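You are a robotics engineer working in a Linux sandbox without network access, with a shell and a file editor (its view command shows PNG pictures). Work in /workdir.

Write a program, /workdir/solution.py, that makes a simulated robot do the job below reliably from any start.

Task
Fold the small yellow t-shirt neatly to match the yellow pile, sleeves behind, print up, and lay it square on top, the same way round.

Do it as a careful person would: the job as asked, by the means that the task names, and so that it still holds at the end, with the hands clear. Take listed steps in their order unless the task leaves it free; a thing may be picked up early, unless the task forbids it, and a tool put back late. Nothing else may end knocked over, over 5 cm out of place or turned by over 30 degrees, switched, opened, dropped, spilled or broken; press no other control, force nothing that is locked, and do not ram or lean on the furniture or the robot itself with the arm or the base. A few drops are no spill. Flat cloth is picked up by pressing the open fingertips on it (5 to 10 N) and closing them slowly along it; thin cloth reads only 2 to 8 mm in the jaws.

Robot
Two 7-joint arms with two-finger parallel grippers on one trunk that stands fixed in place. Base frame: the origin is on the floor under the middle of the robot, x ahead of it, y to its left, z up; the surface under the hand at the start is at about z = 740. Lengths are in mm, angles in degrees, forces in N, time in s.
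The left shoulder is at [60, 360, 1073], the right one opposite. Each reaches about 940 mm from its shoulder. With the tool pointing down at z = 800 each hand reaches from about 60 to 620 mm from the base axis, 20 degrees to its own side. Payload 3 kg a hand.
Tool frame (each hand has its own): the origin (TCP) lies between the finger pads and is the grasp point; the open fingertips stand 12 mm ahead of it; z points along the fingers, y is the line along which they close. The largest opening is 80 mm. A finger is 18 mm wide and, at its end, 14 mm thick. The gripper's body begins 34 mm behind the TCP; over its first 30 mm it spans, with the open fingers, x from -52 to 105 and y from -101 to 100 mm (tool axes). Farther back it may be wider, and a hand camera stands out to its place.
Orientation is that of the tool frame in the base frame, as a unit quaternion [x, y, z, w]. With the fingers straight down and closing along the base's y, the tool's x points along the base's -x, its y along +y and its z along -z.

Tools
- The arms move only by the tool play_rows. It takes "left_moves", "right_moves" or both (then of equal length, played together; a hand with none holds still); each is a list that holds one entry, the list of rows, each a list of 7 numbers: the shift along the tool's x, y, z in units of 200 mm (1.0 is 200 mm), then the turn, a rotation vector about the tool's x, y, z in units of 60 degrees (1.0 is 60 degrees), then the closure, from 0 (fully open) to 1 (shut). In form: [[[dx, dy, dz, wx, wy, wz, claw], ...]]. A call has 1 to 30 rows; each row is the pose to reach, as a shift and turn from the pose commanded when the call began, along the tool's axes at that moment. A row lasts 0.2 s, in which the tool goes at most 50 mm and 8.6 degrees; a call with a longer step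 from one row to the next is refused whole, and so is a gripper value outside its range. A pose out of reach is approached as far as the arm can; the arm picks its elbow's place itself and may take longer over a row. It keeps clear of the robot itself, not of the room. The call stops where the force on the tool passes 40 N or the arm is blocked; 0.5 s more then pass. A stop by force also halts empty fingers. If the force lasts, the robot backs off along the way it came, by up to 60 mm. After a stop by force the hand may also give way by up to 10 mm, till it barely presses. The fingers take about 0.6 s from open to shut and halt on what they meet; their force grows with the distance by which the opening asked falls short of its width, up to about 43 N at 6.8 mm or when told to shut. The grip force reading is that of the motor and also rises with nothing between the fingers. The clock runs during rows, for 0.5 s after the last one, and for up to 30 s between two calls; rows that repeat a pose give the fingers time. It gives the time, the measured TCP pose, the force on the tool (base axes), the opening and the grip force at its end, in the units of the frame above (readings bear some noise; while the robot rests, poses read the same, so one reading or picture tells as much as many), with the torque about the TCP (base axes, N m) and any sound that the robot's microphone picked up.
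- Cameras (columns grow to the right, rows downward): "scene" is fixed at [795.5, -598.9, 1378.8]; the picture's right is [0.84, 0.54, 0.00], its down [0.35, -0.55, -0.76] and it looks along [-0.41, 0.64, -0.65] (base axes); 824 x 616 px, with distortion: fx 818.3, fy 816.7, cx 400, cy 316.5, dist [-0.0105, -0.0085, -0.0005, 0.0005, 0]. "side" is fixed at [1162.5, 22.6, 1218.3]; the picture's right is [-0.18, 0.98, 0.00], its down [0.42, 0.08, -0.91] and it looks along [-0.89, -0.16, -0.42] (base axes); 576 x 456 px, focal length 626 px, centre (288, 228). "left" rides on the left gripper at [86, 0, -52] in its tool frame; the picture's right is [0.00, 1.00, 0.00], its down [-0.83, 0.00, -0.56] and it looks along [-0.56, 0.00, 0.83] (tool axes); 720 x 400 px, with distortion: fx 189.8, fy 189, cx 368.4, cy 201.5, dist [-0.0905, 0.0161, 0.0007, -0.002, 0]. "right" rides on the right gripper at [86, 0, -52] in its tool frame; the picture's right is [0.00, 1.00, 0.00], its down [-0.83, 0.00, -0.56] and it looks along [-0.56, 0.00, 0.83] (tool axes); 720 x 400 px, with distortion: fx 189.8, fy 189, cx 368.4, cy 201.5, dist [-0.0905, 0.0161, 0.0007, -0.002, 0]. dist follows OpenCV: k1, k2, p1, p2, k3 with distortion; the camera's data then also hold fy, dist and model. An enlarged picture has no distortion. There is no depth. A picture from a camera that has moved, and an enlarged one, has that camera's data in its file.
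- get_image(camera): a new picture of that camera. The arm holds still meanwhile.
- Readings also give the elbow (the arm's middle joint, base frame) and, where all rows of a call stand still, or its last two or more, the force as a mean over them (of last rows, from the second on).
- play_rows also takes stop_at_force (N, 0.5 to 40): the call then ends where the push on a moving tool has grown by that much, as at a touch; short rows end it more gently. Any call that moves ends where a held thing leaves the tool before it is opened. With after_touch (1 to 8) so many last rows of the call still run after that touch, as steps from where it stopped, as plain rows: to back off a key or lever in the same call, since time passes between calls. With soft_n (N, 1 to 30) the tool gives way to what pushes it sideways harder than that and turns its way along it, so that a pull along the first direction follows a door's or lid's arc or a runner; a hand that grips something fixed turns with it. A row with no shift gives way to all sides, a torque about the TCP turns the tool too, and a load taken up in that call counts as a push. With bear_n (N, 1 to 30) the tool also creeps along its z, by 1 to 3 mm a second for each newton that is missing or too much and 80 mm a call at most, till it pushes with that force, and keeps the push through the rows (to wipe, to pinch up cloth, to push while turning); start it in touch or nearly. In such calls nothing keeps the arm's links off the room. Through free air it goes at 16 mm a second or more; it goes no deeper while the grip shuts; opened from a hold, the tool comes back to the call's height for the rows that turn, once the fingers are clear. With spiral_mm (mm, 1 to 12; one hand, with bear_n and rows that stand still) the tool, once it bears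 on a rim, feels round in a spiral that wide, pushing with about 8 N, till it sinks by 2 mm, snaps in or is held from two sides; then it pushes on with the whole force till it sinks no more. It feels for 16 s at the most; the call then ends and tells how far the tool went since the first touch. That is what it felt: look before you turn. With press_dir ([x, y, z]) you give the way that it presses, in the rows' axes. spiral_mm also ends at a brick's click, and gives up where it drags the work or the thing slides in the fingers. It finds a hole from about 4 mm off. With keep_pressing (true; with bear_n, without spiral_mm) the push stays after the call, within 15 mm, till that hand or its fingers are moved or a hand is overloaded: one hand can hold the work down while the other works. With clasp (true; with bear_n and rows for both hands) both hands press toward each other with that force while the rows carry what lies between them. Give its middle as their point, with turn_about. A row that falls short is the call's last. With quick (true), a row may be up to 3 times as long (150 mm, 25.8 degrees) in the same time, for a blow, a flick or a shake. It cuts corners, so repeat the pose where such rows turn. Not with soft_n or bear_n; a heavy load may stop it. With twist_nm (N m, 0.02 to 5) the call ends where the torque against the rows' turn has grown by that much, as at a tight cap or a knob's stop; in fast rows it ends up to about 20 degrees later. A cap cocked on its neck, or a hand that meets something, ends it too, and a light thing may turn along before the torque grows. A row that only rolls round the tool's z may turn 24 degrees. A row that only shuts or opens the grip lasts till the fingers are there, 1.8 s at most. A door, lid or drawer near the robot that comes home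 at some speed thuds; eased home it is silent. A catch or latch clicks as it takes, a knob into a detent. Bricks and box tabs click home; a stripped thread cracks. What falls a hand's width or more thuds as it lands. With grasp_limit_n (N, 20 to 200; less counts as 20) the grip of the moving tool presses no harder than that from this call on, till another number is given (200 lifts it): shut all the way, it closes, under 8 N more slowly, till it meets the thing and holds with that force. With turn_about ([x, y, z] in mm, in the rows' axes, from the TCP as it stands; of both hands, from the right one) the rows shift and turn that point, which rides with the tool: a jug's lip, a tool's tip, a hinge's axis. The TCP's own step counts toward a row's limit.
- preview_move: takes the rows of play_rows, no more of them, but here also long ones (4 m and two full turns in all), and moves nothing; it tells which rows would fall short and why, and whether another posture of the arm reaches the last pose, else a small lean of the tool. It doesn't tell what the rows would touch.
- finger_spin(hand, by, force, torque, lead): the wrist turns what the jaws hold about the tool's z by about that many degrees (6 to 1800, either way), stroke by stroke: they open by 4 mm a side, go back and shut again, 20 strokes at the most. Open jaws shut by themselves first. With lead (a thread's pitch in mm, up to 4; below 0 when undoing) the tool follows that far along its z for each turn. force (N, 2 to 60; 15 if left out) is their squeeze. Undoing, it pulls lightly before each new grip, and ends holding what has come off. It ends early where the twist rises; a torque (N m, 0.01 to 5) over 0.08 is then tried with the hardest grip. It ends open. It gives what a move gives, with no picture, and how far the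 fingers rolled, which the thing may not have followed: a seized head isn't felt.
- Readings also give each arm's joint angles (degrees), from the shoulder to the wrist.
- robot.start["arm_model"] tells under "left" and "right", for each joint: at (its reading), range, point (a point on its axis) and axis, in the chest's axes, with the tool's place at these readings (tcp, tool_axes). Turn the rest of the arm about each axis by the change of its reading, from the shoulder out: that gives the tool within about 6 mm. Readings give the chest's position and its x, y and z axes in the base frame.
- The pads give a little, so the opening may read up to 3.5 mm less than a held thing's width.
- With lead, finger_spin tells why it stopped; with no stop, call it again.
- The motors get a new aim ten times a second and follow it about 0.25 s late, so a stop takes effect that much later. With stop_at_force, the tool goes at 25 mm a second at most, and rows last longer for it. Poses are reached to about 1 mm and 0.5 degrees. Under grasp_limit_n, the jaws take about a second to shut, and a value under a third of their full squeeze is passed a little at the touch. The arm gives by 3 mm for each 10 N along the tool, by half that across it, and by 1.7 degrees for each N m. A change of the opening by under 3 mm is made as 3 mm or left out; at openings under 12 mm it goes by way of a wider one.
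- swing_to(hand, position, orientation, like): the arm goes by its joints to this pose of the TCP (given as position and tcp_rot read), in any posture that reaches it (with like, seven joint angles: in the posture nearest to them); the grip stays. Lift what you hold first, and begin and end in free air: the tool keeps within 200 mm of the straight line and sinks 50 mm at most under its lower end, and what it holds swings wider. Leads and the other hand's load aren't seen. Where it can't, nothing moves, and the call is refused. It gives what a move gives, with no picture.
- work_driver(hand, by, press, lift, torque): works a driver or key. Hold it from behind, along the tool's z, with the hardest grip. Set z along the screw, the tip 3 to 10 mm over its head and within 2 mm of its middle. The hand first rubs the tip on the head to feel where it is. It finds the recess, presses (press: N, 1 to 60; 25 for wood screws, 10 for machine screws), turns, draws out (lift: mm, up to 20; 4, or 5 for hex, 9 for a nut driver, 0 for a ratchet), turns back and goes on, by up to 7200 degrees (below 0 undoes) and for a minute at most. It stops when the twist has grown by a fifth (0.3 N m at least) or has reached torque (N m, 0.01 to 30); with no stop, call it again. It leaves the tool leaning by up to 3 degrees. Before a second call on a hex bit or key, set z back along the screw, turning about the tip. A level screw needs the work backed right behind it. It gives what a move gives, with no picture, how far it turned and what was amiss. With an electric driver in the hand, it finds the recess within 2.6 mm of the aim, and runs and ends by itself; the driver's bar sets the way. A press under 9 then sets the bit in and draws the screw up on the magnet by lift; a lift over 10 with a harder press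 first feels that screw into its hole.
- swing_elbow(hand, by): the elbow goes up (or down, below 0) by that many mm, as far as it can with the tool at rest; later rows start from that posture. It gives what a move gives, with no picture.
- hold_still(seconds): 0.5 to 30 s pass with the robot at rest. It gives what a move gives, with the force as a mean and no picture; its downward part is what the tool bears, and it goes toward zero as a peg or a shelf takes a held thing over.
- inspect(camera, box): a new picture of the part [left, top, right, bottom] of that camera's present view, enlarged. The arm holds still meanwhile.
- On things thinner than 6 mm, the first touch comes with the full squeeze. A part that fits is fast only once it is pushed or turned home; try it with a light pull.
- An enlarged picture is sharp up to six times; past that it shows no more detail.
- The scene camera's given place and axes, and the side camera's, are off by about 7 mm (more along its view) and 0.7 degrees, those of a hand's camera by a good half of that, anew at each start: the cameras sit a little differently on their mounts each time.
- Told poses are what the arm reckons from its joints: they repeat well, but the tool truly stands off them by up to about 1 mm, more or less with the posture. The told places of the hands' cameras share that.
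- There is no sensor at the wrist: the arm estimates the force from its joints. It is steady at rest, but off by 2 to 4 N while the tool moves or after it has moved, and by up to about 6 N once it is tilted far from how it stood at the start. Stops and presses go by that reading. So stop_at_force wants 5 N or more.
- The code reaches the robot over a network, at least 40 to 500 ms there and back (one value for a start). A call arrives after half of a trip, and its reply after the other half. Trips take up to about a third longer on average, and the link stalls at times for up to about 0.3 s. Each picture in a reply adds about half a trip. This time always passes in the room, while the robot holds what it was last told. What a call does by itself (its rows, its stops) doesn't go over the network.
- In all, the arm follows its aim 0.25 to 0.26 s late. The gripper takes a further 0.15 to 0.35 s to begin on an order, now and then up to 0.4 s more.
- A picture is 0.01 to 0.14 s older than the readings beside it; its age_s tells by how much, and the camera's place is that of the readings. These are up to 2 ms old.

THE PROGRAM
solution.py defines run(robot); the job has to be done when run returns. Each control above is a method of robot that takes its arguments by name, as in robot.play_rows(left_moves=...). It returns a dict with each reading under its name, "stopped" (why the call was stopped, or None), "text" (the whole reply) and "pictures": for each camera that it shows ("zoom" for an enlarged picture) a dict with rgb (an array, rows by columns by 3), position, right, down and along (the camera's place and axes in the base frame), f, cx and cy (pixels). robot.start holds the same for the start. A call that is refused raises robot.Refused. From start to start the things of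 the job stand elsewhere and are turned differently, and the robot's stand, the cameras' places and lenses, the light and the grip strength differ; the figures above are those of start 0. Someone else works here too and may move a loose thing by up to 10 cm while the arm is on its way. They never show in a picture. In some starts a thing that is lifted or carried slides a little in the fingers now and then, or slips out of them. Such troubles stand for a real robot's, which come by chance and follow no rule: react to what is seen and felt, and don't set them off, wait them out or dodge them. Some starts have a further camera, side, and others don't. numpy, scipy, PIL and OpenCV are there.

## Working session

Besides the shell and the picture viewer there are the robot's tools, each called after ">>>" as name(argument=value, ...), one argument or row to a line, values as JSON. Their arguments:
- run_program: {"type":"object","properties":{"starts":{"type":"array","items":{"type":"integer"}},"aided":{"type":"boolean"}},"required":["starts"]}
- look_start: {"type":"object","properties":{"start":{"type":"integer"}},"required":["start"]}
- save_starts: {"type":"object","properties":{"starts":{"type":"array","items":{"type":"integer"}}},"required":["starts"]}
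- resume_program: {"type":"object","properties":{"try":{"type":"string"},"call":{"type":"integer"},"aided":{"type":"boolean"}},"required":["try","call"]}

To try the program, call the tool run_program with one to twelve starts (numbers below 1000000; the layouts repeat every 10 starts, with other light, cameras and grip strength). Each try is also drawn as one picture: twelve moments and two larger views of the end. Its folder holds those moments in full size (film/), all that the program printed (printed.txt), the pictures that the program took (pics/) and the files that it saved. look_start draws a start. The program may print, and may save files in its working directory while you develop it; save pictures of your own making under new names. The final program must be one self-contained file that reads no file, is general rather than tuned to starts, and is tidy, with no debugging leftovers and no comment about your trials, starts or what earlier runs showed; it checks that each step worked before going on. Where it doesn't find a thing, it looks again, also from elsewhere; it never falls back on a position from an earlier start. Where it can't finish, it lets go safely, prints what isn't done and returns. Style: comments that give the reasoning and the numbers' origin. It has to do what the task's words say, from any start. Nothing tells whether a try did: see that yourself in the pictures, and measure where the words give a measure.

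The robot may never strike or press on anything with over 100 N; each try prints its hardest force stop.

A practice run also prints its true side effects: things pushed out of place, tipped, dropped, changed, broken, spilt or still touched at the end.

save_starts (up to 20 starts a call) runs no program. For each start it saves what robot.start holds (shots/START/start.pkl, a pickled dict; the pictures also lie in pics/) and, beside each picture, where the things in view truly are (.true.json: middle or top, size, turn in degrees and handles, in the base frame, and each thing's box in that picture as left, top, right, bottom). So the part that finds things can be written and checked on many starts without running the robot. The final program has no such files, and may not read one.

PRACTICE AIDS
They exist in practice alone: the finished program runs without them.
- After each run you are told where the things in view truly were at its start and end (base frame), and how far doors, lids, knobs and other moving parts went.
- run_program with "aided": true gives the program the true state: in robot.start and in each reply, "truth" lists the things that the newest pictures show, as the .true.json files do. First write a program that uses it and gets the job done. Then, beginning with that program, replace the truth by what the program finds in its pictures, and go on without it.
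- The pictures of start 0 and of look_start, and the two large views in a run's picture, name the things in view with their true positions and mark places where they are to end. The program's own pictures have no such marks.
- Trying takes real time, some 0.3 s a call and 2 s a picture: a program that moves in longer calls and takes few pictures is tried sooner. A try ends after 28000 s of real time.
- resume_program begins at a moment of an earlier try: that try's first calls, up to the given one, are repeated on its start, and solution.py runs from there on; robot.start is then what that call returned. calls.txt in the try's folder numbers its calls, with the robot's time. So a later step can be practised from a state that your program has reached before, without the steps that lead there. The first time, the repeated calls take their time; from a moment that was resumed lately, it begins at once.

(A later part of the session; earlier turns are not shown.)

>>> run_program(
  starts=[110,111,112,113,114,115,116,117,118,119,120,127],
  aided=true,
)

```text
start 110: the program ran to its end; ended at 320 s after 106 calls; force stops 0; side effects: none; picture: runs/014_start110/film.png
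truly, at the start (base frame, mm): small yellow t-shirt middle [663.0, -218.0, 770.0], its own corners (two of the hem, then the upper outer ends) [[629.0, -236.0, 747.0], [657.0, -236.0, 741.0], [725.0, -300.0, 741.0], [628.0, -120.0, 741.0]], the middle of its top edge [704.0, -190.0, 741.0], 21% lying open; folded yellow t-shirt middle [382.0, -171.0, 771.0], turned -86.0 degrees; folded yellow t-shirt middle [394.0, -165.0, 750.0], turned -88.0 degrees
truly, at the end (base frame, mm): small yellow t-shirt middle [372.0, -163.0, 792.0], its own corners (two of the hem, then the upper outer ends) [[433.0, -44.0, 747.0], [462.0, -169.0, 788.0], [437.0, -180.0, 807.0], [416.0, -147.0, 804.0]], the middle of its top edge [486.0, -163.0, 783.0], 34% lying open; blue primer bottle middle [385.0, 788.0, 777.0], turned -96.0 degrees; white top coat bottle middle [475.0, 788.0, 777.0], turned -86.0 degrees; red color coat bottle middle [430.0, 854.0, 777.0], turned -93.0 degrees; bamboo towel tray middle [380.0, 620.0, 751.0], turned -90.0 degrees; black bottle holder middle [570.0, 752.0, 751.0], turned -90.0 degrees
Starting over: the fingers closed on nothing
The shirt lies folded on the pile.

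start 111: the program ran to its end; ended at 315 s after 91 calls; force stops 0; side effects: none; picture: runs/014_start111/film.png
truly, at the start (base frame, mm): small yellow t-shirt middle [699.0, -44.0, 770.0], its own corners (two of the hem, then the upper outer ends) [[665.0, -61.0, 747.0], [692.0, -62.0, 741.0], [760.0, -127.0, 741.0], [666.0, 55.0, 741.0]], the middle of its top edge [740.0, -16.0, 741.0], 21% lying open; black bottle pump middle [952.0, 29.0, 816.0], turned 0.0 degrees; purple towel middle [644.0, 578.0, 761.0], its own corners [[745.0, 656.0, 746.0], [661.0, 573.0, 742.0], [703.0, 487.0, 743.0], [509.0, 594.0, 743.0]], 29% lying open
truly, at the end (base frame, mm): small yellow t-shirt middle [383.0, -40.0, 798.0], its own corners (two of the hem, then the upper outer ends) [[478.0, 46.0, 781.0], [459.0, -126.0, 807.0], [437.0, -66.0, 798.0], [428.0, -47.0, 802.0]], the middle of its top edge [484.0, -35.0, 788.0], 29% lying open; bamboo towel tray middle [380.0, 720.0, 751.0], turned -90.0 degrees; white top coat bottle middle [475.0, 888.0, 777.0], turned -86.0 degrees; black bottle holder middle [570.0, 852.0, 751.0], turned -90.0 degrees
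The shirt lies folded on the pile.

start 112: the program ran to its end; ended at 329 s after 92 calls; force stops 0; side effects: none; picture: runs/014_start112/film.png
truly, at the start (base frame, mm): small yellow t-shirt middle [692.0, -66.0, 770.0], its own corners (two of the hem, then the upper outer ends) [[654.0, -68.0, 747.0], [679.0, -80.0, 741.0], [716.0, -166.0, 741.0], [700.0, 38.0, 741.0]], the middle of its top edge [741.0, -57.0, 741.0], 21% lying open; folded yellow t-shirt middle [371.0, 6.0, 771.0], turned -95.0 degrees; folded yellow t-shirt middle [381.0, 4.0, 750.0], turned -98.0 degrees; black bottle pump middle [952.0, 79.0, 816.0], turned 0.0 degrees
truly, at the end (base frame, mm): small yellow t-shirt middle [463.0, 315.0, 752.0], its own corners (two of the hem, then the upper outer ends) [[471.0, 111.0, 744.0], [698.0, 305.0, 741.0], [462.0, 534.0, 744.0], [274.0, 290.0, 741.0]], the middle of its top edge [459.0, 302.0, 742.0], 60% lying open; purple towel middle [644.0, 627.0, 761.0], its own corners [[746.0, 705.0, 746.0], [662.0, 623.0, 742.0], [704.0, 536.0, 743.0], [509.0, 644.0, 743.0]], 29% lying open; bamboo towel tray middle [380.0, 770.0, 751.0], turned -90.0 degrees; folded yellow t-shirt middle [381.0, 4.0, 750.0], turned -98.0 degrees; folded yellow t-shirt middle [371.0, 6.0, 771.0], turned -95.0 degrees; black bottle holder middle [570.0, 902.0, 751.0], turned -90.0 degrees; white top coat bottle middle [475.0, 938.0, 777.0], turned -86.0 degrees; blue primer bottle middle [385.0, 938.0, 777.0], turned -96.0 degrees
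Starting over: the left arm fell short
Starting over: the left arm fell short
Not done: the shirt is not folded and on the pile.

start 113: the program ran to its end; ended at 340 s after 88 calls; force stops 0; side effects: none; picture: runs/014_start113/film.png
truly, at the start (base frame, mm): small yellow t-shirt middle [719.0, 203.0, 771.0], its own corners (two of the hem, then the upper outer ends) [[683.0, 192.0, 747.0], [709.0, 186.0, 741.0], [763.0, 109.0, 741.0], [707.0, 306.0, 741.0]], the middle of its top edge [765.0, 221.0, 741.0], 22% lying open; folded yellow t-shirt middle [423.0, 229.0, 771.0], turned -94.0 degrees; folded yellow t-shirt middle [433.0, 228.0, 750.0], turned -97.0 degrees
truly, at the end (base frame, mm): small yellow t-shirt middle [635.0, 218.0, 746.0], its own corners (two of the hem, then the upper outer ends) [[795.0, 22.0, 742.0], [854.0, 327.0, 745.0], [590.0, 464.0, 756.0], [499.0, 30.0, 758.0]], the middle of its top edge [643.0, 217.0, 746.0], 69% lying open

start 114: the program ran to its end; ended at 344 s after 113 calls; force stops 2, the hardest at 40 N; side effects: kid tee is still touched; picture: runs/014_start114/film.png
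truly, at the start (base frame, mm): small yellow t-shirt middle [662.0, 45.0, 770.0], its own corners (two of the hem, then the upper outer ends) [[624.0, 40.0, 747.0], [650.0, 30.0, 741.0], [691.0, -54.0, 741.0], [665.0, 149.0, 741.0]], the middle of its top edge [710.0, 56.0, 741.0], 21% lying open; folded yellow t-shirt middle [388.0, 2.0, 771.0], turned -94.0 degrees; folded yellow t-shirt middle [398.0, 2.0, 750.0], turned -96.0 degrees
truly, at the end (base frame, mm): small yellow t-shirt middle [584.0, 264.0, 765.0], its own corners (two of the hem, then the upper outer ends) [[573.0, 231.0, 741.0], [664.0, 217.0, 741.0], [632.0, 72.0, 741.0], [492.0, 433.0, 816.0]], the middle of its top edge [498.0, 240.0, 741.0], 42% lying open; purple towel middle [644.0, 628.0, 761.0], its own corners [[745.0, 706.0, 746.0], [661.0, 623.0, 742.0], [703.0, 537.0, 743.0], [509.0, 644.0, 743.0]], 29% lying open; bamboo towel tray middle [380.0, 770.0, 751.0], turned -90.0 degrees; folded yellow t-shirt middle [397.0, 2.0, 750.0], turned -96.0 degrees
Starting over: stopped in row 2 (left hand): the force on the tool passed its limit at 40 N (the readings are from after the stop); the commanded pose is now the measured one
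Starting over: stopped in row 1 (left hand): the force on the tool passed its limit at 40 N (the readings are from after the stop); the commanded pose is now the measured one
Starting over: the left arm fell short

start 115: the program ran to its end; ended at 343 s after 96 calls; force stops 0; side effects: none; picture: runs/014_start115/film.png
truly, at the start (base frame, mm): small yellow t-shirt middle [731.0, -117.0, 770.0], its own corners (two of the hem, then the upper outer ends) [[697.0, -134.0, 747.0], [724.0, -135.0, 741.0], [792.0, -200.0, 741.0], [698.0, -18.0, 741.0]], the middle of its top edge [772.0, -89.0, 741.0], 22% lying open; folded yellow t-shirt middle [430.0, -63.0, 771.0], turned -84.0 degrees; folded yellow t-shirt middle [441.0, -54.0, 750.0], turned -86.0 degrees
truly, at the end (base frame, mm): small yellow t-shirt middle [634.0, 222.0, 754.0], its own corners (two of the hem, then the upper outer ends) [[462.0, 169.0, 742.0], [505.0, 152.0, 745.0], [697.0, 273.0, 741.0], [688.0, 91.0, 745.0]], the middle of its top edge [745.0, 319.0, 746.0], 38% lying open

start 116: the program ran to its end; ended at 320 s after 79 calls; force stops 0; side effects: none; picture: runs/014_start116/film.png
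truly, at the start (base frame, mm): small yellow t-shirt middle [721.0, -224.0, 770.0], its own corners (two of the hem, then the upper outer ends) [[689.0, -203.0, 747.0], [702.0, -228.0, 741.0], [679.0, -318.0, 741.0], [790.0, -147.0, 741.0]], the middle of its top edge [765.0, -246.0, 741.0], 22% lying open; black bottle pump middle [870.0, -476.0, 816.0], turned -45.0 degrees; folded yellow t-shirt middle [472.0, -56.0, 771.0], turned -139.0 degrees; folded yellow t-shirt middle [478.0, -64.0, 750.0], turned -142.0 degrees; black bottle pump middle [923.0, -423.0, 816.0], turned -45.0 degrees
truly, at the end (base frame, mm): small yellow t-shirt middle [715.0, 62.0, 748.0], its own corners (two of the hem, then the upper outer ends) [[849.0, -127.0, 754.0], [678.0, -159.0, 743.0], [556.0, 103.0, 741.0], [873.0, 196.0, 751.0]], the middle of its top edge [666.0, 228.0, 742.0], 72% lying open
Not done: the shirt is not folded and on the pile.

start 117: the program ran to its end; ended at 344 s after 98 calls; force stops 0; side effects: kid tee is still touched; picture: runs/014_start117/film.png
truly, at the start (base frame, mm): small yellow t-shirt middle [659.0, -272.0, 770.0], its own corners (two of the hem, then the upper outer ends) [[629.0, -295.0, 747.0], [656.0, -291.0, 741.0], [735.0, -342.0, 741.0], [609.0, -181.0, 741.0]], the middle of its top edge [695.0, -237.0, 741.0], 21% lying open; folded yellow t-shirt middle [375.0, -236.0, 771.0], turned -91.0 degrees; folded yellow t-shirt middle [385.0, -234.0, 750.0], turned -93.0 degrees
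truly, at the end (base frame, mm): small yellow t-shirt middle [456.0, 191.0, 807.0], its own corners (two of the hem, then the upper outer ends) [[231.0, 122.0, 743.0], [260.0, 125.0, 853.0], [586.0, 198.0, 771.0], [569.0, 99.0, 747.0]], the middle of its top edge [642.0, 248.0, 823.0], 30% lying open; purple towel middle [644.0, 378.0, 761.0], its own corners [[746.0, 456.0, 746.0], [662.0, 373.0, 742.0], [704.0, 287.0, 743.0], [509.0, 394.0, 743.0]], 29% lying open; bamboo towel tray middle [380.0, 520.0, 751.0], turned -90.0 degrees; folded yellow t-shirt middle [380.0, -233.0, 750.0], turned -89.0 degrees; folded yellow t-shirt middle [364.0, -243.0, 771.0], turned -85.0 degrees
Starting over: stopped in row 23 (left hand): the arm was blocked (arm near the robot's body); the commanded pose is now the measured one
Starting over: the side didn't fold over

start 118: the program ran to its end; ended at 334 s after 97 calls; force stops 1, the hardest at 40 N; side effects: none; picture: runs/014_start118/film.png
truly, at the start (base frame, mm): small yellow t-shirt middle [678.0, 50.0, 770.0], its own corners (two of the hem, then the upper outer ends) [[640.0, 47.0, 747.0], [665.0, 35.0, 741.0], [702.0, -50.0, 741.0], [685.0, 153.0, 741.0]], the middle of its top edge [727.0, 59.0, 741.0], 21% lying open; folded yellow t-shirt middle [359.0, 22.0, 771.0], turned -87.0 degrees; black bottle pump middle [952.0, -21.0, 816.0], turned 0.0 degrees; folded yellow t-shirt middle [369.0, 27.0, 750.0], turned -90.0 degrees
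truly, at the end (base frame, mm): small yellow t-shirt middle [354.0, 28.0, 790.0], its own corners (two of the hem, then the upper outer ends) [[444.0, 143.0, 759.0], [455.0, -73.0, 761.0], [396.0, -13.0, 795.0], [387.0, 60.0, 786.0]], the middle of its top edge [468.0, 31.0, 783.0], 34% lying open; bamboo towel tray middle [380.0, 820.0, 751.0], turned -90.0 degrees
Starting over: stopped in row 2 (left hand): the force on the tool passed its limit at 40 N (the readings are from after the stop); the commanded pose is now the measured one
The shirt lies folded on the pile.

start 119: the program ran to its end; ended at 259 s after 75 calls; force stops 0; side effects: none; picture: runs/014_start119/film.png
truly, at the start (base frame, mm): small yellow t-shirt middle [644.0, -107.0, 771.0], its own corners (two of the hem, then the upper outer ends) [[610.0, -124.0, 747.0], [637.0, -125.0, 741.0], [705.0, -190.0, 741.0], [611.0, -8.0, 741.0]], the middle of its top edge [685.0, -79.0, 741.0], 21% lying open; black bottle pump middle [952.0, -71.0, 816.0], turned 0.0 degrees; folded yellow t-shirt middle [383.0, -195.0, 771.0], turned -87.0 degrees; folded yellow t-shirt middle [394.0, -189.0, 750.0], turned -90.0 degrees; black bottle pump middle [952.0, -146.0, 816.0], turned 0.0 degrees
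truly, at the end (base frame, mm): small yellow t-shirt middle [372.0, -188.0, 794.0], its own corners (two of the hem, then the upper outer ends) [[462.0, -92.0, 763.0], [454.0, -214.0, 803.0], [418.0, -207.0, 795.0], [415.0, -160.0, 793.0]], the middle of its top edge [480.0, -179.0, 785.0], 30% lying open; white top coat bottle middle [475.0, 788.0, 777.0], turned -86.0 degrees; bamboo towel tray middle [380.0, 620.0, 751.0], turned -90.0 degrees; black bottle holder middle [570.0, 752.0, 751.0], turned -90.0 degrees
The shirt lies folded on the pile.

start 120: the program ran to its end; ended at 225 s after 71 calls; force stops 0; side effects: none; picture: runs/014_start120/film.png
truly, at the start (base frame, mm): small yellow t-shirt middle [663.0, -218.0, 770.0], its own corners (two of the hem, then the upper outer ends) [[629.0, -236.0, 747.0], [657.0, -236.0, 741.0], [725.0, -300.0, 741.0], [628.0, -120.0, 741.0]], the middle of its top edge [704.0, -190.0, 741.0], 21% lying open; folded yellow t-shirt middle [382.0, -171.0, 771.0], turned -86.0 degrees; folded yellow t-shirt middle [394.0, -165.0, 750.0], turned -88.0 degrees
truly, at the end (base frame, mm): small yellow t-shirt middle [375.0, -174.0, 792.0], its own corners (two of the hem, then the upper outer ends) [[461.0, -121.0, 795.0], [449.0, -274.0, 748.0], [420.0, -227.0, 786.0], [420.0, -130.0, 802.0]], the middle of its top edge [497.0, -171.0, 783.0], 34% lying open; green cuticle gel bottle middle [295.0, 788.0, 777.0], turned -85.0 degrees; white top coat bottle middle [475.0, 788.0, 777.0], turned -86.0 degrees; bamboo towel tray middle [380.0, 620.0, 751.0], turned -90.0 degrees; black bottle holder middle [570.0, 752.0, 751.0], turned -90.0 degrees
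The shirt lies folded on the pile.

start 127: the program ran to its end; ended at 270 s after 84 calls; force stops 0; side effects: none; picture: runs/014_start127/film.png
truly, at the start (base frame, mm): small yellow t-shirt middle [659.0, -272.0, 770.0], its own corners (two of the hem, then the upper outer ends) [[629.0, -295.0, 747.0], [656.0, -291.0, 741.0], [734.0, -342.0, 741.0], [609.0, -181.0, 741.0]], the middle of its top edge [695.0, -237.0, 741.0], 21% lying open; folded yellow t-shirt middle [375.0, -236.0, 771.0], turned -91.0 degrees; folded yellow t-shirt middle [385.0, -234.0, 750.0], turned -93.0 degrees
truly, at the end (base frame, mm): small yellow t-shirt middle [338.0, -251.0, 793.0], its own corners (two of the hem, then the upper outer ends) [[435.0, -152.0, 782.0], [414.0, -265.0, 791.0], [393.0, -269.0, 793.0], [379.0, -230.0, 789.0]], the middle of its top edge [454.0, -241.0, 783.0], 32% lying open; white top coat bottle middle [475.0, 688.0, 777.0], turned -86.0 degrees; bamboo towel tray middle [380.0, 520.0, 751.0], turned -90.0 degrees; black bottle holder middle [570.0, 652.0, 751.0], turned -90.0 degrees
The shirt lies folded on the pile.
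```

```bash
cd /workdir; for s in 110 111 112 113 114 115 116 117 118 119 120 127; do echo "== $s"; grep -E "^(TAIL|FLAT|FLAP|STRIP|END|MISHAP|EMPTY|corner|drape|lay|  side|  flap|waist)" runs/014_start$s/log.txt | cut -c1-260 | sed 's/{.name.*//' ; done | head -300
```

```text
== 110
TAIL 0 222.91
EMPTY {'left': (np.complex128(434.82972072815147-36.41280666517865j), np.float64(50.430451120968485), np.complex128(0j))}
EMPTY {'left': (np.complex128(434.82972072815147-36.41280666517865j), np.float64(50.430451120968485), np.complex128(0j))}
MISHAP the fingers closed on nothing
FLAT (296.07+248.06j) -67.83 miss 83.85108 iou 0.32 neck 85.81374
corner right (473.64+172.56j)
TAIL 0 383.18
TAIL 1 435.53
lay 1.17 (708+52j) 80.0 170.0 335.0
FLAT (465.71-11j) 30.19 miss 38.542553 iou 0.63 neck 18.006063
  flap? (98.59+212.01j) (368.63+124.35j) [34.1 42.1] cost 0.92
  side [444.+222.j 722.+282.j] flaw 61.68 cost 0.71 right
lay 1.49 (348+244j) 72.0 -18.0 502.0
FLAT (505.68-4.12j) 78.93 miss 14.241204 iou 0.85 neck 3.8228436
  flap? (110.44+236.52j) (336.41+157.17j) [22.1 66. ] cost 1.16
  flap? (73.64+240.79j) (368.85+138.04j) [16.9 35.2] cost 0.32
  side [759. +59.j 725.+296.j] flaw 99.57 cost 1.13 right
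  side [284.+114.j 441.+384.j] flaw 39.1 cost 0.4 right
lay 1.49 (348+244j) 72.0 -18.0 502.0
FLAT (488.67-23.25j) 76.42 miss 9.18134 iou 0.9 neck 3.4804065
  flap? (94.59+239.83j) (356.83+156.39j) [ 6.9 45.6] cost 0.44
  flap? (73.96+235.12j) (373.75+143.98j) [18.8 28.9] cost 0.28
FLAP [85.6 72.3] [np.float64(85.0), np.float64(88.0), np.float64(89.0), np.float64(90.0), np.float64(86.0)]
drape 0.72 (456+52j) 140.0 -1.0 right [178.6 165.3]
STRIP (-5.2+2.33j) 4.58 slant -10.54 ends [ -8.1 401.2] sides [[-98.0, -100.0, -98.0, -102.0, -100.0, -93.0], [87.0, 89.0, 88.0, 84.0, 82.0, 103.0]] width [[185.2 189.1 186.2 186.2 182.1 196.5]]
waist cost 0.62
END (array([-107.2,  104.8]), array([-113. ,  113.1])) [(np.complex128(21+11j), np.float64(-4.1))] 
== 111
TAIL 0 253.83
TAIL 1 425.71
lay 1.41 (552+262j) 20.0 -70.0 335.0
corner left (767.44+327.03j)
TAIL 0 455.9
lay 1.65 (546+268j) 22.0 -68.0 335.0
  side [556. -40.j 329.+195.j] flaw 17.75 cost 1.69 right
lay 2.36 (768+202j) 68.0 158.0 502.0
FLAT (495.77+86.58j) 60.85 miss 8.303929 iou 0.91 neck 7.7452703
  flap? (83.74+245.02j) (391.05+131.31j) [ 6.3 21.7] cost 15.53
  flap? (71.41+225.59j) (413.05+132.94j) [26.9 20.3] cost 1.06
  side [323.+279.j 572.+492.j] flaw 10.6 cost 17.84 right
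  side [728. +39.j 813.+383.j] flaw 63.54 cost 0.98 right
lay 2.36 (768+202j) 68.0 158.0 502.0
FLAT (504.89+59.06j) 71.06 miss 3.8255546 iou 0.96 neck 5.1740427
  flap? (90.12+245.73j) (381.96+148.78j) [ 0.7 20.1] cost 1.17
  flap? (96.31+240.07j) (404.52+146j) [8.  4.7] cost 1.22
FLAP [81.4 79.2] [np.float64(80.0), np.float64(80.0), np.float64(78.0), np.float64(78.0), np.float64(81.0)]
drape 1.59 (540+82j) 104.0 -1.0 right [174.4 172.2]
STRIP (-10.18+0.45j) 3.17 slant 0.34 ends [ -9.4 418.6] sides [[-104.0, -106.0, -106.0, -102.0, -106.0, -103.0], [81.0, 85.0, 84.0, 84.0, 81.0, 102.0]] width [[184.8 190.7 189.5 186.  186.9 204.3]]
waist cost 1.69
END (array([-98.8, 102.5]), array([-102.2,  111.4])) [(np.complex128(27-5j), np.float64(2.7))] 
== 112
TAIL 0 265.2
TAIL 1 427.52
lay 1.67 (564+298j) 16.0 -74.0 335.0
  side [779.+368.j 350.+267.j] flaw 153.01 cost 0.38 left
  side [533. -27.j 341.+236.j] flaw 20.17 cost 1.58 right
lay 2.54 (768+238j) 68.0 158.0 502.0
FLAT (503.89+124.56j) 60.86 miss 13.333151 iou 0.85 neck 4.104847
  flap? (87.58+234.12j) (400.29+104.5j) [11.1 45.5] cost 20.59
  side [342.+315.j 608.+525.j] flaw 35.75 cost 18.17 right
corner right (342.07+309.07j)
TAIL 0 402.29
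lay 1.5 (564+298j) 16.0 -74.0 335.0
FLAT (527.59+375.4j) -71.09 miss 23.572773 iou 0.71 neck 66.77105
  flap? (88.8+211.9j) (384.28+148.73j) [33.1 17.8] cost 81.48
  flap? (89.91+173.47j) (33.4-176.62j) [ 71.5 492.5] cost 3.44
  flap? (378.47+150.54j) (64.54+196.8j) [303.5 340.7] cost 2.31
  side [757.+360.j 793. +60.j] flaw 50.81 cost 4.13 left
  side [721.+347.j 371.+287.j] flaw 30.41 cost 0.66 left
  side [508. -31.j 362.+251.j] flaw 17.76 cost 2.85 right
lay 2.09 (306+370j) 64.0 -26.0 502.0
FLAT (258.75+345.84j) -2.78 miss 31.348608 iou 0.64 neck 93.73138
  flap? (77.28+205.53j) (330.35+127.7j) [41.5 75. ] cost 136020.02
  flap? (51.57+162.14j) (58.53-189.61j) [ 91.3 483. ] cost 2.73
  flap? (110.1+192.34j) (398.87+139.29j) [56.4 11.2] cost 1.12
  side [346.+547.j 595.+457.j] flaw 97.47 cost 46397.37 right
  side [302.+181.j 326.+532.j] flaw 43.65 cost 1.32 right
  side [359.+148.j 650.+187.j] flaw 73.81 cost 1.04 right
lay 2.04 (342+418j) 66.0 -24.0 502.0
MISHAP the left arm fell short
FLAT (337.81+452.86j) -40.86 miss 30.567913 iou 0.64 neck 88.83091
  flap? (60.41+184.55j) (365.3+150.76j) [67.3 36.7] cost 852761.37
  flap? (57.01+181.61j) (49.17-176.2j) [ 71.5 480.5] cost 5.24
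  flap? (52.11+179.61j) (383.73+152.59j) [75.6 18.4] cost 203.3
  side [504.+553.j 713.+328.j] flaw 52.07 cost 14254.32 left
  side [500.+553.j 260.+287.j] flaw 61.88 cost 1.88 left
  side [260.+283.j 528. +86.j] flaw 42.64 cost 281.04 left
lay 2.63 (318+364j) 62.0 -28.0 502.0
FLAT (269.17+346.68j) -15.56 miss 34.241047 iou 0.57 neck 101.10877
  flap? (51.29+195.53j) (375.47+144.13j) [62.8 27.2] cost 222584.44
  flap? (61.8+144.1j) (50.25-193.69j) [104.8 491.8] cost 0.72
  flap? (72.64+155.09j) (397.42+147.16j) [91.6  5.4] cost 3.1
  side [371.+521.j 670.+385.j] flaw 27.58 cost 36497.36 left
  side [290.+191.j 370.+520.j] flaw 20.21 cost 0.75 right
  side [298.+178.j 613. +98.j] flaw 39.29 cost 2.58 left
lay 3.23 (330+412j) 68.0 -22.0 502.0
MISHAP the left arm fell short
== 113
TAIL 0 225.33
TAIL 1 426.73
lay 5.13 (534+244j) 76.0 -14.0 335.0
FLAT (774+292.02j) -157.22 miss 34.43555 iou 0.66 neck 3.7605197
  flap? (415.23-121.4j) (133.82+238.72j) [489.9 282.5] cost 17.97
  flap? (93.53+238.63j) (405.25+140.24j) [ 7.3 10.3] cost 1.59
  side [438. +19.j 558.+460.j] flaw 134.61 cost 1.02 right
  side [780.+36.j 455. +6.j] flaw 13.54 cost 1.48 left
lay 8.84 (354+556j) 60.0 -30.0 502.0
  side [403.+692.j 292.+390.j] flaw 16.06 cost 1.49 left
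lay 8.84 (354+556j) 60.0 -30.0 502.0
  side [409.+711.j 331.+375.j] flaw 42.89 cost 1.55 left
  side [598.+251.j 331.+375.j] flaw 48.21 cost 11.51 right
  side [820.+482.j 598.+251.j] flaw 12.22 cost 4.1 left
lay 8.84 (354+556j) 60.0 -30.0 502.0
  side [405.+707.j 328.+374.j] flaw 40.42 cost 1.69 left
  side [810.+468.j 580.+252.j] flaw 18.65 cost 4.65 left
lay 8.84 (354+556j) 60.0 -30.0 502.0
corner left (809.94+468.3j)
TAIL 0 407.2
lay 5.2 (534+238j) 78.0 -12.0 335.0
FLAT (417.16+272.55j) -24.26 miss 70.66562 iou 0.33 neck 141.08372
corner left (560.75+457.46j)
TAIL 0 409.99
lay 5.18 (534+238j) 78.0 -12.0 335.0
== 114
TAIL 0 223.52
TAIL 1 434.19
lay 1.88 (558+298j) 18.0 -72.0 335.0
FLAT (524.68+389.13j) -70.72 miss 28.899069 iou 0.69 neck 78.97457
  flap? (93.66+233.93j) (385.54+146.12j) [11.7 16.9] cost 112.06
  flap? (363+127.27j) (71.85+214.53j) [297.3 336.4] cost 3.76
  side [776.+378.j 790. +73.j] flaw 31.66 cost 6.65 left
  side [524.  +4.j 346.+250.j] flaw 33.92 cost 4.35 right
MISHAP stopped in row 2 (left hand): the force on the tool passed its limit at 40 N (the readings are from after the stop); the commanded pose is now the measured one
MISHAP stopped in row 1 (left hand): the force on the tool passed its limit at 40 N (the readings are from after the stop); the commanded pose is now the measured one
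FLAT (526.19+386.05j) -72.11 miss 29.974997 iou 0.68 neck 80.45396
  flap? (92.11+232.15j) (384.19+145.76j) [13.  18.3] cost 82849.68
  flap? (377.48+94.8j) (82.14+213.85j) [324.4 326.2] cost 172.92
  side [775.+370.j 783. +65.j] flaw 33.25 cost 82522.05 left
  side [552.  -2.j 348.+242.j] flaw 32.85 cost 19.32 right
corner right (347.91+261.7j)
TAIL 0 408.69
lay 5.29 (360+364j) 72.0 -18.0 335.0
FLAT (272.58+387.59j) -20.14 miss 26.532936 iou 0.72 neck 69.2188
  flap? (66.84+234.35j) (366.97+147.91j) [25.5 35.1] cost 1068028.25
  flap? (88.54+238.61j) (373.57+153.23j) [ 6.6 28.6] cost 2.82
  side [416.+585.j 668.+400.j] flaw 30.07 cost 104372.21 left
  side [274.+133.j 571.+115.j] flaw 37.8 cost 2.84 right
lay 8.15 (660+262j) 64.0 154.0 362.0
FLAT (399.53+138.18j) 68.32 miss 25.59133 iou 0.73 neck 71.57918
  flap? (84.08+224.92j) (381.95+141.57j) [20.9 21.8] cost 2.48
  flap? (56.45+200.92j) (379.39+148.39j) [55.4 22.7] cost 0.97
  side [222.+299.j 409.+545.j] flaw 33.22 cost 4.55 right
  side [607.+116.j 678.+436.j] flaw 33.88 cost 1.59 right
lay 8.15 (660+262j) 64.0 154.0 362.0
FLAT (400.34+136.11j) 65.26 miss 27.779278 iou 0.71 neck 64.85868
  flap? (69.71+195.91j) (377.16+134.44j) [53.1 29.3] cost 0.53
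  flap? (59.52+208.48j) (381.61+126.11j) [47.6 31.4] cost 1.5
  side [252.+281.j 436.+535.j] flaw 57.65 cost 0.83 right
  side [615.+103.j 675.+430.j] flaw 40.53 cost 2.96 right
lay 7.0 (324+424j) 70.0 -20.0 362.0
MISHAP the left arm fell short
FLAT (415.63+157.2j) 66.43 miss 26.44386 iou 0.73 neck 59.45718
  flap? (38.54+196.35j) (375.16+133.71j) [70.8 31.4] cost 795.82
  flap? (102.35+201.3j) (380.27+140.62j) [45.4 23.7] cost 0.83
  side [251.+271.j 443.+555.j] flaw 56.39 cost 2067.35 right
  side [641.+171.j 697.+450.j] flaw 80.02 cost 0.94 right
corner left (629.07+160.04j)
TAIL 0 348.64
TAIL 1 361.98
== 115
TAIL 0 266.67
TAIL 1 353.24
TAIL 2 433.05
lay 1.97 (750+166j) 84.0 174.0 335.0
FLAT (555.64+318.79j) -53.5 miss 50.642353 iou 0.52 neck 51.680492
corner left (797+384.85j)
TAIL 0 391.46
lay 1.99 (564+256j) 22.0 -68.0 335.0
corner left (756.91+361.74j)
TAIL 0 387.43
TAIL 1 395.55
lay 2.0 (564+256j) 22.0 -68.0 335.0
corner right (350.41+213.24j)
TAIL 0 361.91
TAIL 1 362.0
TAIL 2 380.8
TAIL 3 372.57
lay 1.94 (576+256j) 20.0 -70.0 335.0
== 116
TAIL 0 267.31
TAIL 1 453.39
lay 5.6 (840+76j) 88.0 178.0 335.0
FLAT (620.51+183.82j) -40.95 miss 40.398785 iou 0.63 neck 13.4640875
  flap? (89.34+173.41j) (397.18+120.78j) [71.6 29.6] cost 2.99
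  side [574.  -6.j 841.-168.j] flaw 43.59 cost 3.93 left
lay 17.81 (894+52j) 102.0 -168.0 362.0
  side [914.-110.j 885.+208.j] flaw 43.68 cost 140.24 right
  side [660.-179.j 512. +92.j] flaw 55.06 cost 1.93 right
lay 17.68 (888-116j) 84.0 174.0 362.0
FLAT (734.03-307.09j) 90.78 miss 25.28833 iou 0.76 neck 14.590434
  flap? (386.93+126.73j) (26.25+174.34j) [319.6 376.5] cost 261.97
  side [855. +82.j 908.-278.j] flaw 75.36 cost 14.72 left
corner left (600.49+69.53j)
TAIL 0 399.66
lay 5.98 (840+64j) 88.0 178.0 335.0
FLAT (731.12-126.69j) 79.69 miss 45.344986 iou 0.6 neck 14.879734
  flap? (370.84+146j) (64.81+143.71j) [297.8 337.2] cost 30.46
  side [654.+264.j 601. -37.j] flaw 45.03 cost 4.27 left
lay 17.81 (894+52j) 102.0 -168.0 362.0
  side [555.+163.j 881.+217.j] flaw 50.15 cost 2.04 right
  side [606.-209.j 510. +71.j] flaw 32.19 cost 4.01 right
  side [884.+214.j 863.-136.j] flaw 53.1 cost 3.16 left
lay 17.68 (888-116j) 84.0 174.0 362.0
FLAT (939.16-158.33j) -178.57 miss 30.613968 iou 0.68 neck 52.27762
  flap? (109.57+226.16j) (327.75+141.57j) [27.2 74.7] cost 6.74
  side [824.+65.j 608.-25.j] flaw 111.88 cost 7.13 left
corner left (820.99+62.03j)
TAIL 0 419.96
lay 5.81 (840+64j) 88.0 178.0 335.0
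FLAT (636.17+187.49j) -47.4 miss 47.011185 iou 0.55 neck 17.866476
  flap? (91.87+176.65j) (404.78+69.08j) [68.4 81. ] cost 12.27
  side [568.  +0.j 859.-157.j] flaw 29.45 cost 5.19 left
lay 17.81 (894+52j) 102.0 -168.0 362.0
== 117
TAIL 0 228.12
TAIL 1 406.85
lay 0.61 (468-98j) 146.0 56.0 335.0
  side [635.-245.j 278.  -6.j] flaw 133.72 cost 0.15 right
  side [755. +16.j 649.-236.j] flaw 64.98 cost 0.16 left
lay 2.41 (306+130j) 62.0 -28.0 502.0
FLAT (572.2+201.55j) -124.98 miss 24.357311 iou 0.74 neck 23.979988
  flap? (51.48+220.49j) (380.83+99.86j) [45.7 54.4] cost 0.9
  side [362.+286.j 272. -53.j] flaw 71.99 cost 1.09 left
lay 2.41 (306+130j) 62.0 -28.0 502.0
MISHAP stopped in row 23 (left hand): the arm was blocked (arm near the robot's body); the commanded pose is now the measured one
FLAT (596.57+231.97j) -118.42 miss 8.201311 iou 0.9 neck 3.8139734
  flap? (92.05+238.34j) (395.06+123.81j) [ 7.  27.1] cost 162.54
  flap? (102.21+234.49j) (402.51+142.89j) [16.1  7.1] cost 3.53
FLAP [82.4 52.1] [np.float64(81.0), np.float64(81.0), np.float64(79.0), np.float64(83.0), np.float64(88.0)]
MISHAP the side didn't fold over
FLAT (517.52+270.69j) -105.14 miss 36.54264 iou 0.66 neck 11.1957245
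  flap? (58.77+152.57j) (379.99+110.75j) [97.6 45. ] cost 0.64
  side [355.+254.j 311. -67.j] flaw 21.13 cost 0.9 left
lay 3.21 (312+148j) 58.0 -32.0 502.0
FLAT (600.84+242.04j) -120.64 miss 7.01323 iou 0.92 neck 5.6704617
  flap? (99.08+239.68j) (384.72+133.26j) [10.5 24.1] cost 1.22
  flap? (81.87+219.1j) (415.08+139.26j) [27.1 16.9] cost 6.0
  side [344.+279.j 290. -21.j] flaw 36.42 cost 1.47 left
  side [748. +60.j 509.-186.j] flaw 43.62 cost 5.45 left
lay 3.21 (312+148j) 58.0 -32.0 502.0
FLAT (612.71+225.58j) -125.91 miss 6.252163 iou 0.93 neck 4.5383496
  flap? (85.66+239.96j) (393.45+135.59j) [ 6.7 16.8] cost 0.59
  flap? (103.62+241.61j) (399.64+144.84j) [14.   5.7] cost 11.66
FLAP [92.  88.7] [np.float64(91.0), np.float64(93.0), np.float64(94.0), np.float64(97.0), np.float64(96.0)]
drape 1.1 (438+172j) 14.0 -1.0 left [185.  181.7]
== 118
TAIL 0 238.19
TAIL 1 427.54
lay 1.87 (564+322j) 14.0 -76.0 335.0
FLAT (744.55+143.58j) 148.23 miss 34.51582 iou 0.68 neck 3.7445211
  flap? (101.4+234.83j) (413.29+101.59j) [15.3 49.7] cost 2.31
  side [535.  -3.j 340.+275.j] flaw 31.28 cost 2.1 right
MISHAP stopped in row 2 (left hand): the force on the tool passed its limit at 40 N (the readings are from after the stop); the commanded pose is now the measured one
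TAIL 0 431.78
lay 3.19 (552+328j) 16.0 -74.0 335.0
FLAT (520.4+408.6j) -71.48 miss 28.75941 iou 0.69 neck 65.84976
  flap? (349.22+144.48j) (85.84+222.35j) [278.  324.3] cost 6.54
  flap? (77.02+218.8j) (371.94+135.82j) [29.2 33.2] cost 57.63
  side [494. +32.j 337.+257.j] flaw 67.34 cost 4.49 right
  side [752.+405.j 767. +99.j] flaw 43.39 cost 5.34 left
lay 2.44 (720+196j) 64.0 154.0 502.0
FLAT (649.21+483.67j) -115.48 miss 23.763266 iou 0.75 neck 70.524994
  flap? (89.08+237.93j) (392.03+148.39j) [ 7.1 10.1] cost 0.55
  flap? (73.41+209.89j) (356.73+148.83j) [38.8 45.3] cost 0.52
  side [396.+506.j 347.+194.j] flaw 16.54 cost 0.57 left
  side [807.+327.j 630. +98.j] flaw 70.92 cost 0.96 left
lay 1.12 (294+412j) 66.0 -24.0 502.0
  side [336.+566.j 288.+230.j] flaw 35.04 cost 0.45 left
  side [774.+382.j 561.+134.j] flaw 13.23 cost 0.41 left
lay 1.12 (294+412j) 66.0 -24.0 502.0
FLAT (576.66+530.31j) -116.71 miss 7.011605 iou 0.93 neck 8.456144
  flap? (83.82+242.86j) (406.83+117.25j) [ 6.5 33.1] cost 0.78
  flap? (93.3+242.17j) (412.19+145.73j) [ 4.3 11. ] cost 1.25
FLAP [85.9 88.8] [np.float64(78.0), np.float64(85.0), np.float64(84.0), np.float64(85.0), np.float64(87.0)]
drape 1.96 (522+238j) 36.0 1.0 left [178.9 181.8]
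STRIP (-2.26+9.26j) -0.13 slant -3.52 ends [ -9.4 421.6] sides [[-110.0, -112.0, -115.0, -117.0, -118.0, -115.0], [82.0, 81.0, 84.0, 84.0, 87.0, 89.0]] width [[191.4 192.8 198.7 200.7 205.3 203.7]]
waist cost 0.75
END (array([-112. ,  106.7]), array([-106.6,  117.8])) [(np.complex128(22-9j), np.float64(0.4))] 
== 119
TAIL 0 232.07
TAIL 1 430.49
lay 0.79 (456-56j) 138.0 48.0 335.0
  side [286. +69.j 617.-221.j] flaw 151.04 cost 0.19 left
  side [763. +88.j 641.-213.j] flaw 15.45 cost 0.15 left
lay 1.68 (324+220j) 58.0 -32.0 502.0
FLAT (625.37+278.34j) -127.75 miss 6.6440682 iou 0.93 neck 3.6806555
  flap? (77.08+235.3j) (417.29+116.06j) [16.2 37.2] cost 0.38
  flap? (92.86+241.7j) (380.78+151.61j) [ 4.4 21.3] cost 4.88
FLAP [93.3 88.9] [np.float64(83.0), np.float64(92.0), np.float64(91.0), np.float64(95.0), np.float64(99.0)]
```

```bash
cd /workdir; cat dev/mont.py; python3 dev/mont.py 6 330 $(for s in 110 111 118 119 120 127; do ls runs/014_start$s/v*_flat.jpg | tail -1; done) $(for s in 110 111 118 119 120 127; do ls runs/014_start$s/v*_flap.jpg | tail -1; done) $(for s in 110 111 118 119 120 127; do ls runs/014_start$s/v*_strip.jpg | tail -1; done) $(for s in 110 111 118 119 120 127; do ls runs/014_start$s/v*_end.jpg | tail -1; done)
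```

```text
import sys,cv2,numpy as np,os
def mont(files,out,cols=3,w=640):
    ims=[]
    for f in files:
        im=cv2.imread(f) if isinstance(f,str) else f
        im=cv2.resize(im,(w,int(im.shape[0]*w/im.shape[1])),interpolation=cv2.INTER_AREA if im.shape[1]>w else cv2.INTER_CUBIC)
        if isinstance(f,str): cv2.putText(im,'/'.join(f.split('/')[-3:]).replace('pics/','').replace('.png',''),(4,16),0,0.5,(0,0,255),2)
        ims.append(im)
    rows=[]
    for i in range(0,len(ims),cols):
        r=ims[i:i+cols]; h=max(x.shape[0] for x in r)
        r=[np.pad(x,((0,h-x.shape[0]),(0,0),(0,0))) for x in r]
        r+= [np.zeros((h,w,3),np.uint8)]*(cols-len(r))
        rows.append(np.hstack(r))
    cv2.imwrite(out,np.vstack(rows))
if __name__=='__main__':
    mont(sys.argv[3:],'/workdir/w/m.png',int(sys.argv[1]),int(sys.argv[2]))
```

View /workdir/w/m.png

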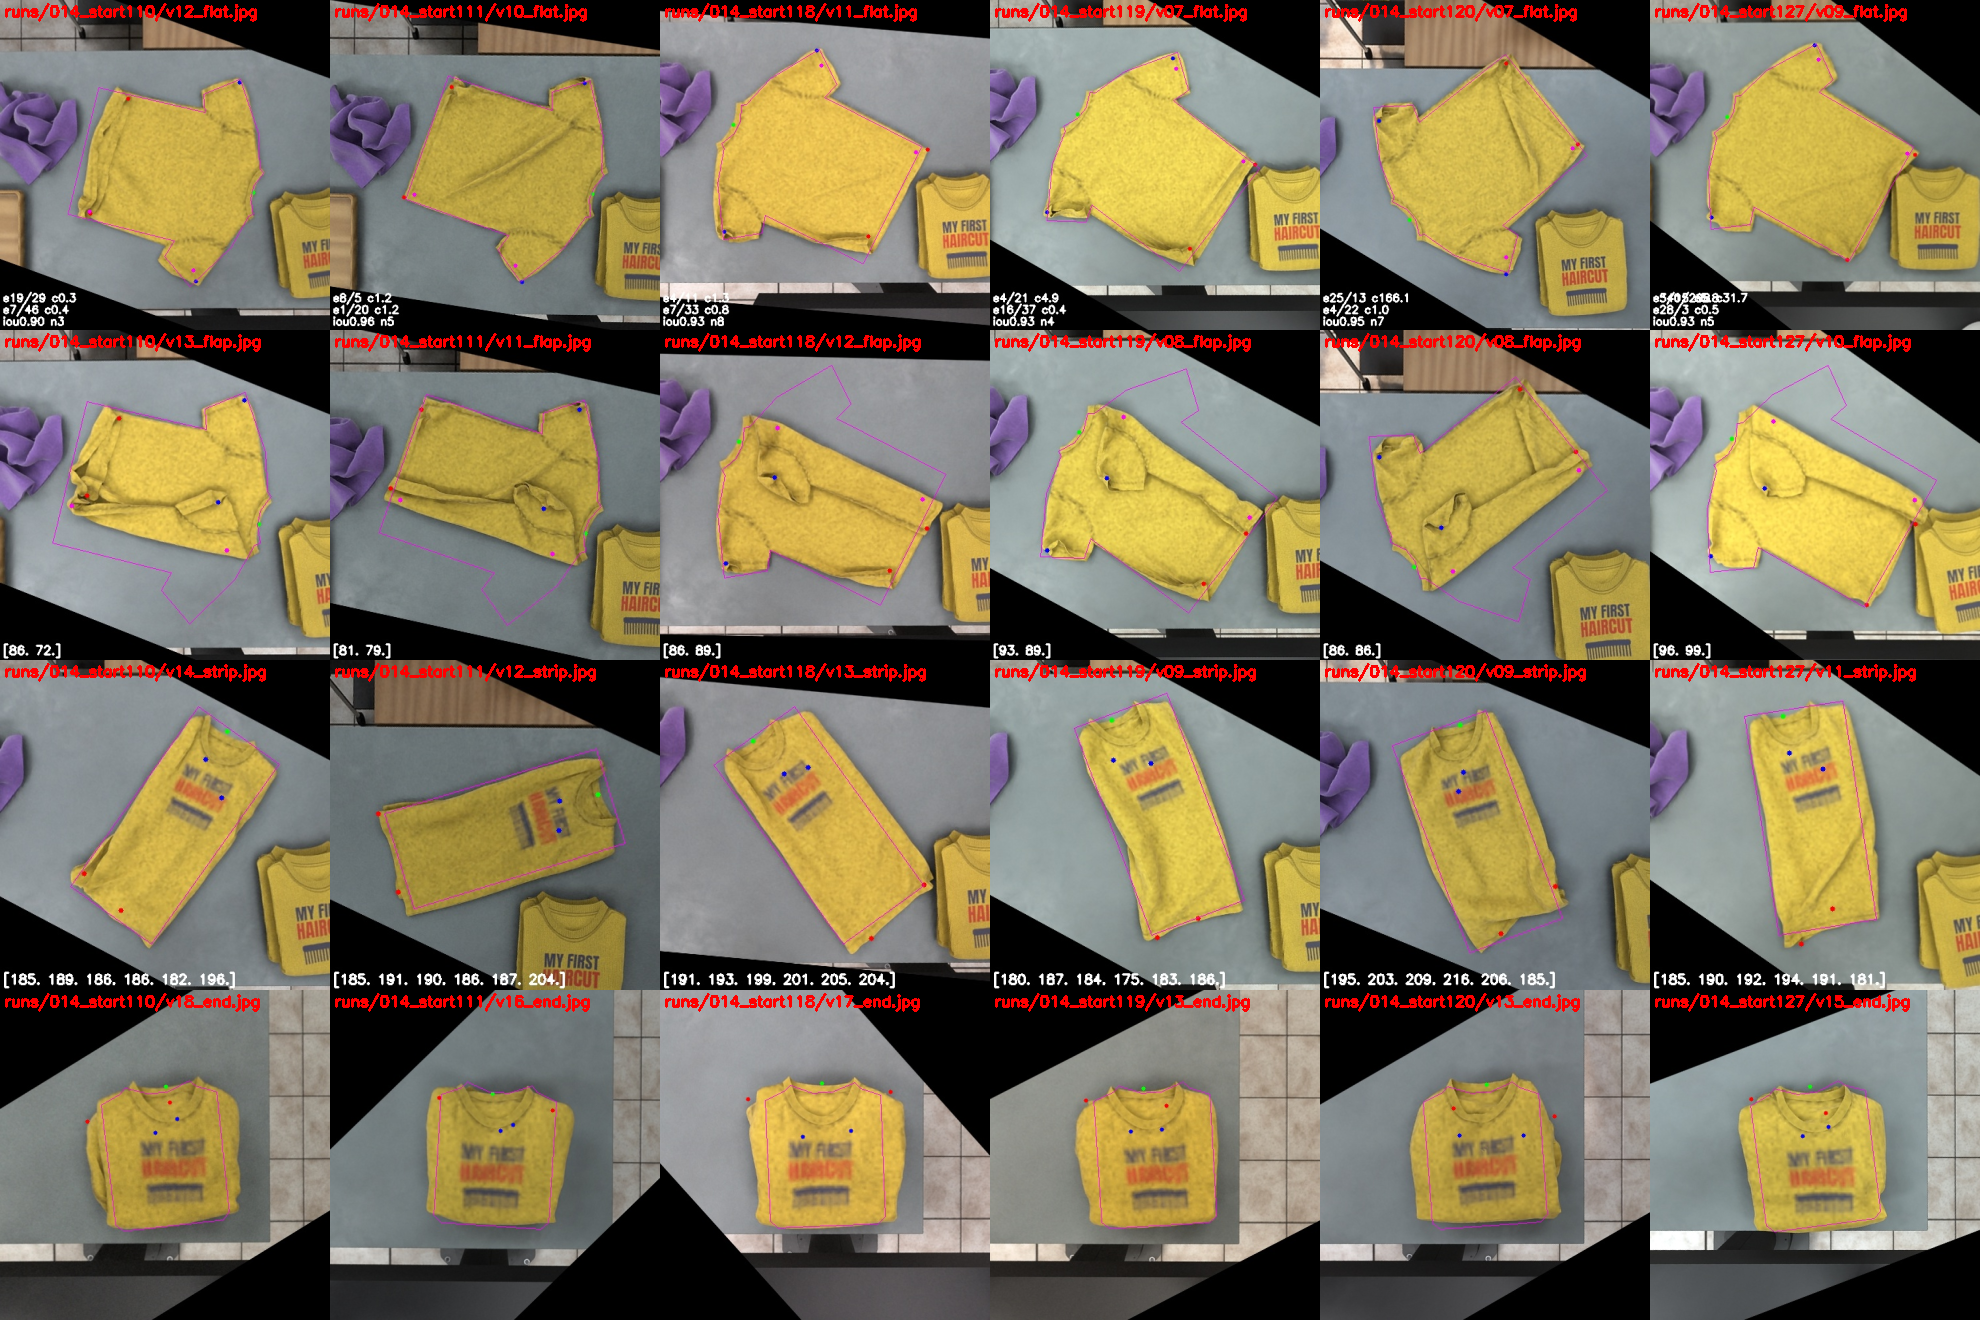

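```bash
cd /workdir; for s in 119 120 127; do echo "== $s"; grep -E "^(TAIL|FLAP|STRIP|END|MISHAP|EMPTY|corner|drape|lay|waist)" runs/014_start$s/log.txt | cut -c1-260 | sed 's/{.name.*//' ; done; ls runs/014_start111; python3 dev/mont.py 4 480 $(for s in 110 111 118 120; do ls runs/014_start$s/v*_scene.jpg | head -1; done) $(for s in 110 111 118 120; do ls runs/014_start$s/v*_scene.jpg | tail -1; done)
```

```text
== 119
TAIL 0 232.07
TAIL 1 430.49
lay 0.79 (456-56j) 138.0 48.0 335.0
lay 1.68 (324+220j) 58.0 -32.0 502.0
FLAP [93.3 88.9] [np.float64(83.0), np.float64(92.0), np.float64(91.0), np.float64(95.0), np.float64(99.0)]
drape 0.61 (546+10j) 18.0 1.0 left [186.3 181.9]
STRIP (-12.17-4.86j) 2.49 slant -1.21 ends [ -9.3 412.7] sides [[-90.0, -94.0, -98.0, -98.0, -96.0, -85.0], [90.0, 94.0, 86.0, 77.0, 87.0, 101.0]] width [[179.9 187.2 184.1 174.8 183.  186.3]]
waist cost 0.23
END (array([-101.7,  106.2]), array([-114.6,   93.2])) [(np.complex128(29+1j), np.float64(-0.3))] 
== 120
TAIL 0 219.06
TAIL 1 435.92
lay 1.03 (708+52j) 80.0 170.0 335.0
lay 3.4 (774+160j) 124.0 -146.0 502.0
FLAP [86.1 86. ] [np.float64(85.0), np.float64(86.0), np.float64(87.0), np.float64(88.0), np.float64(89.0)]
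drape 1.45 (498+244j) 22.0 -1.0 left [179.1 179. ]
STRIP (11.13-12.74j) -1.6 slant -5.25 ends [ -8.1 399.3] sides [[-88.0, -93.0, -96.0, -102.0, -95.0, -81.0], [107.0, 110.0, 113.0, 114.0, 112.0, 104.0]] width [[195.3 202.8 208.6 215.5 206.5 185.2]]
waist cost 0.13
END (array([-112.4,   98.5]), array([-108.6,  111.4])) [(np.complex128(18-2j), np.float64(2.5))] 
== 127
TAIL 0 236.23
TAIL 1 416.41
lay 0.55 (468-110j) 140.0 50.0 335.0
corner right (294.22+16.64j)
TAIL 0 412.2
lay 0.56 (468-104j) 142.0 52.0 335.0
lay 2.42 (306+124j) 62.0 -28.0 502.0
FLAP [96.1 99.2] [np.float64(95.0), np.float64(96.0), np.float64(95.0), np.float64(99.0), np.float64(102.0)]
drape 0.86 (528-56j) 10.0 1.0 left [189.1 192.2]
STRIP (-9.8+2.11j) -1.17 slant -7.22 ends [ -9.2 421.3] sides [[-99.0, -104.0, -108.0, -113.0, -107.0, -97.0], [86.0, 86.0, 84.0, 82.0, 84.0, 84.0]] width [[185.  190.2 191.6 194.1 191.3 180.9]]
waist cost 0.16
END (array([-102.9,  112.5]), array([-105.8,  104.3])) [(np.complex128(34-5j), np.float64(-5.5))] 
calls.txt
film
film.png
log.txt
pics
printed.txt
solution.py
v01_pile.jpg
v02_room.jpg
v03_heap.jpg
v04_tail.jpg
v05_tail.jpg
v06_lay.jpg
v07_tail.jpg
v08_lay.jpg
v09_lay.jpg
v10_flat.jpg
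v11_flap.jpg
v12_strip.jpg
v13_pile.jpg
v14_scene.jpg
v15_side.jpg
v16_end.jpg
v17_scene.jpg
v18_side.jpg
```

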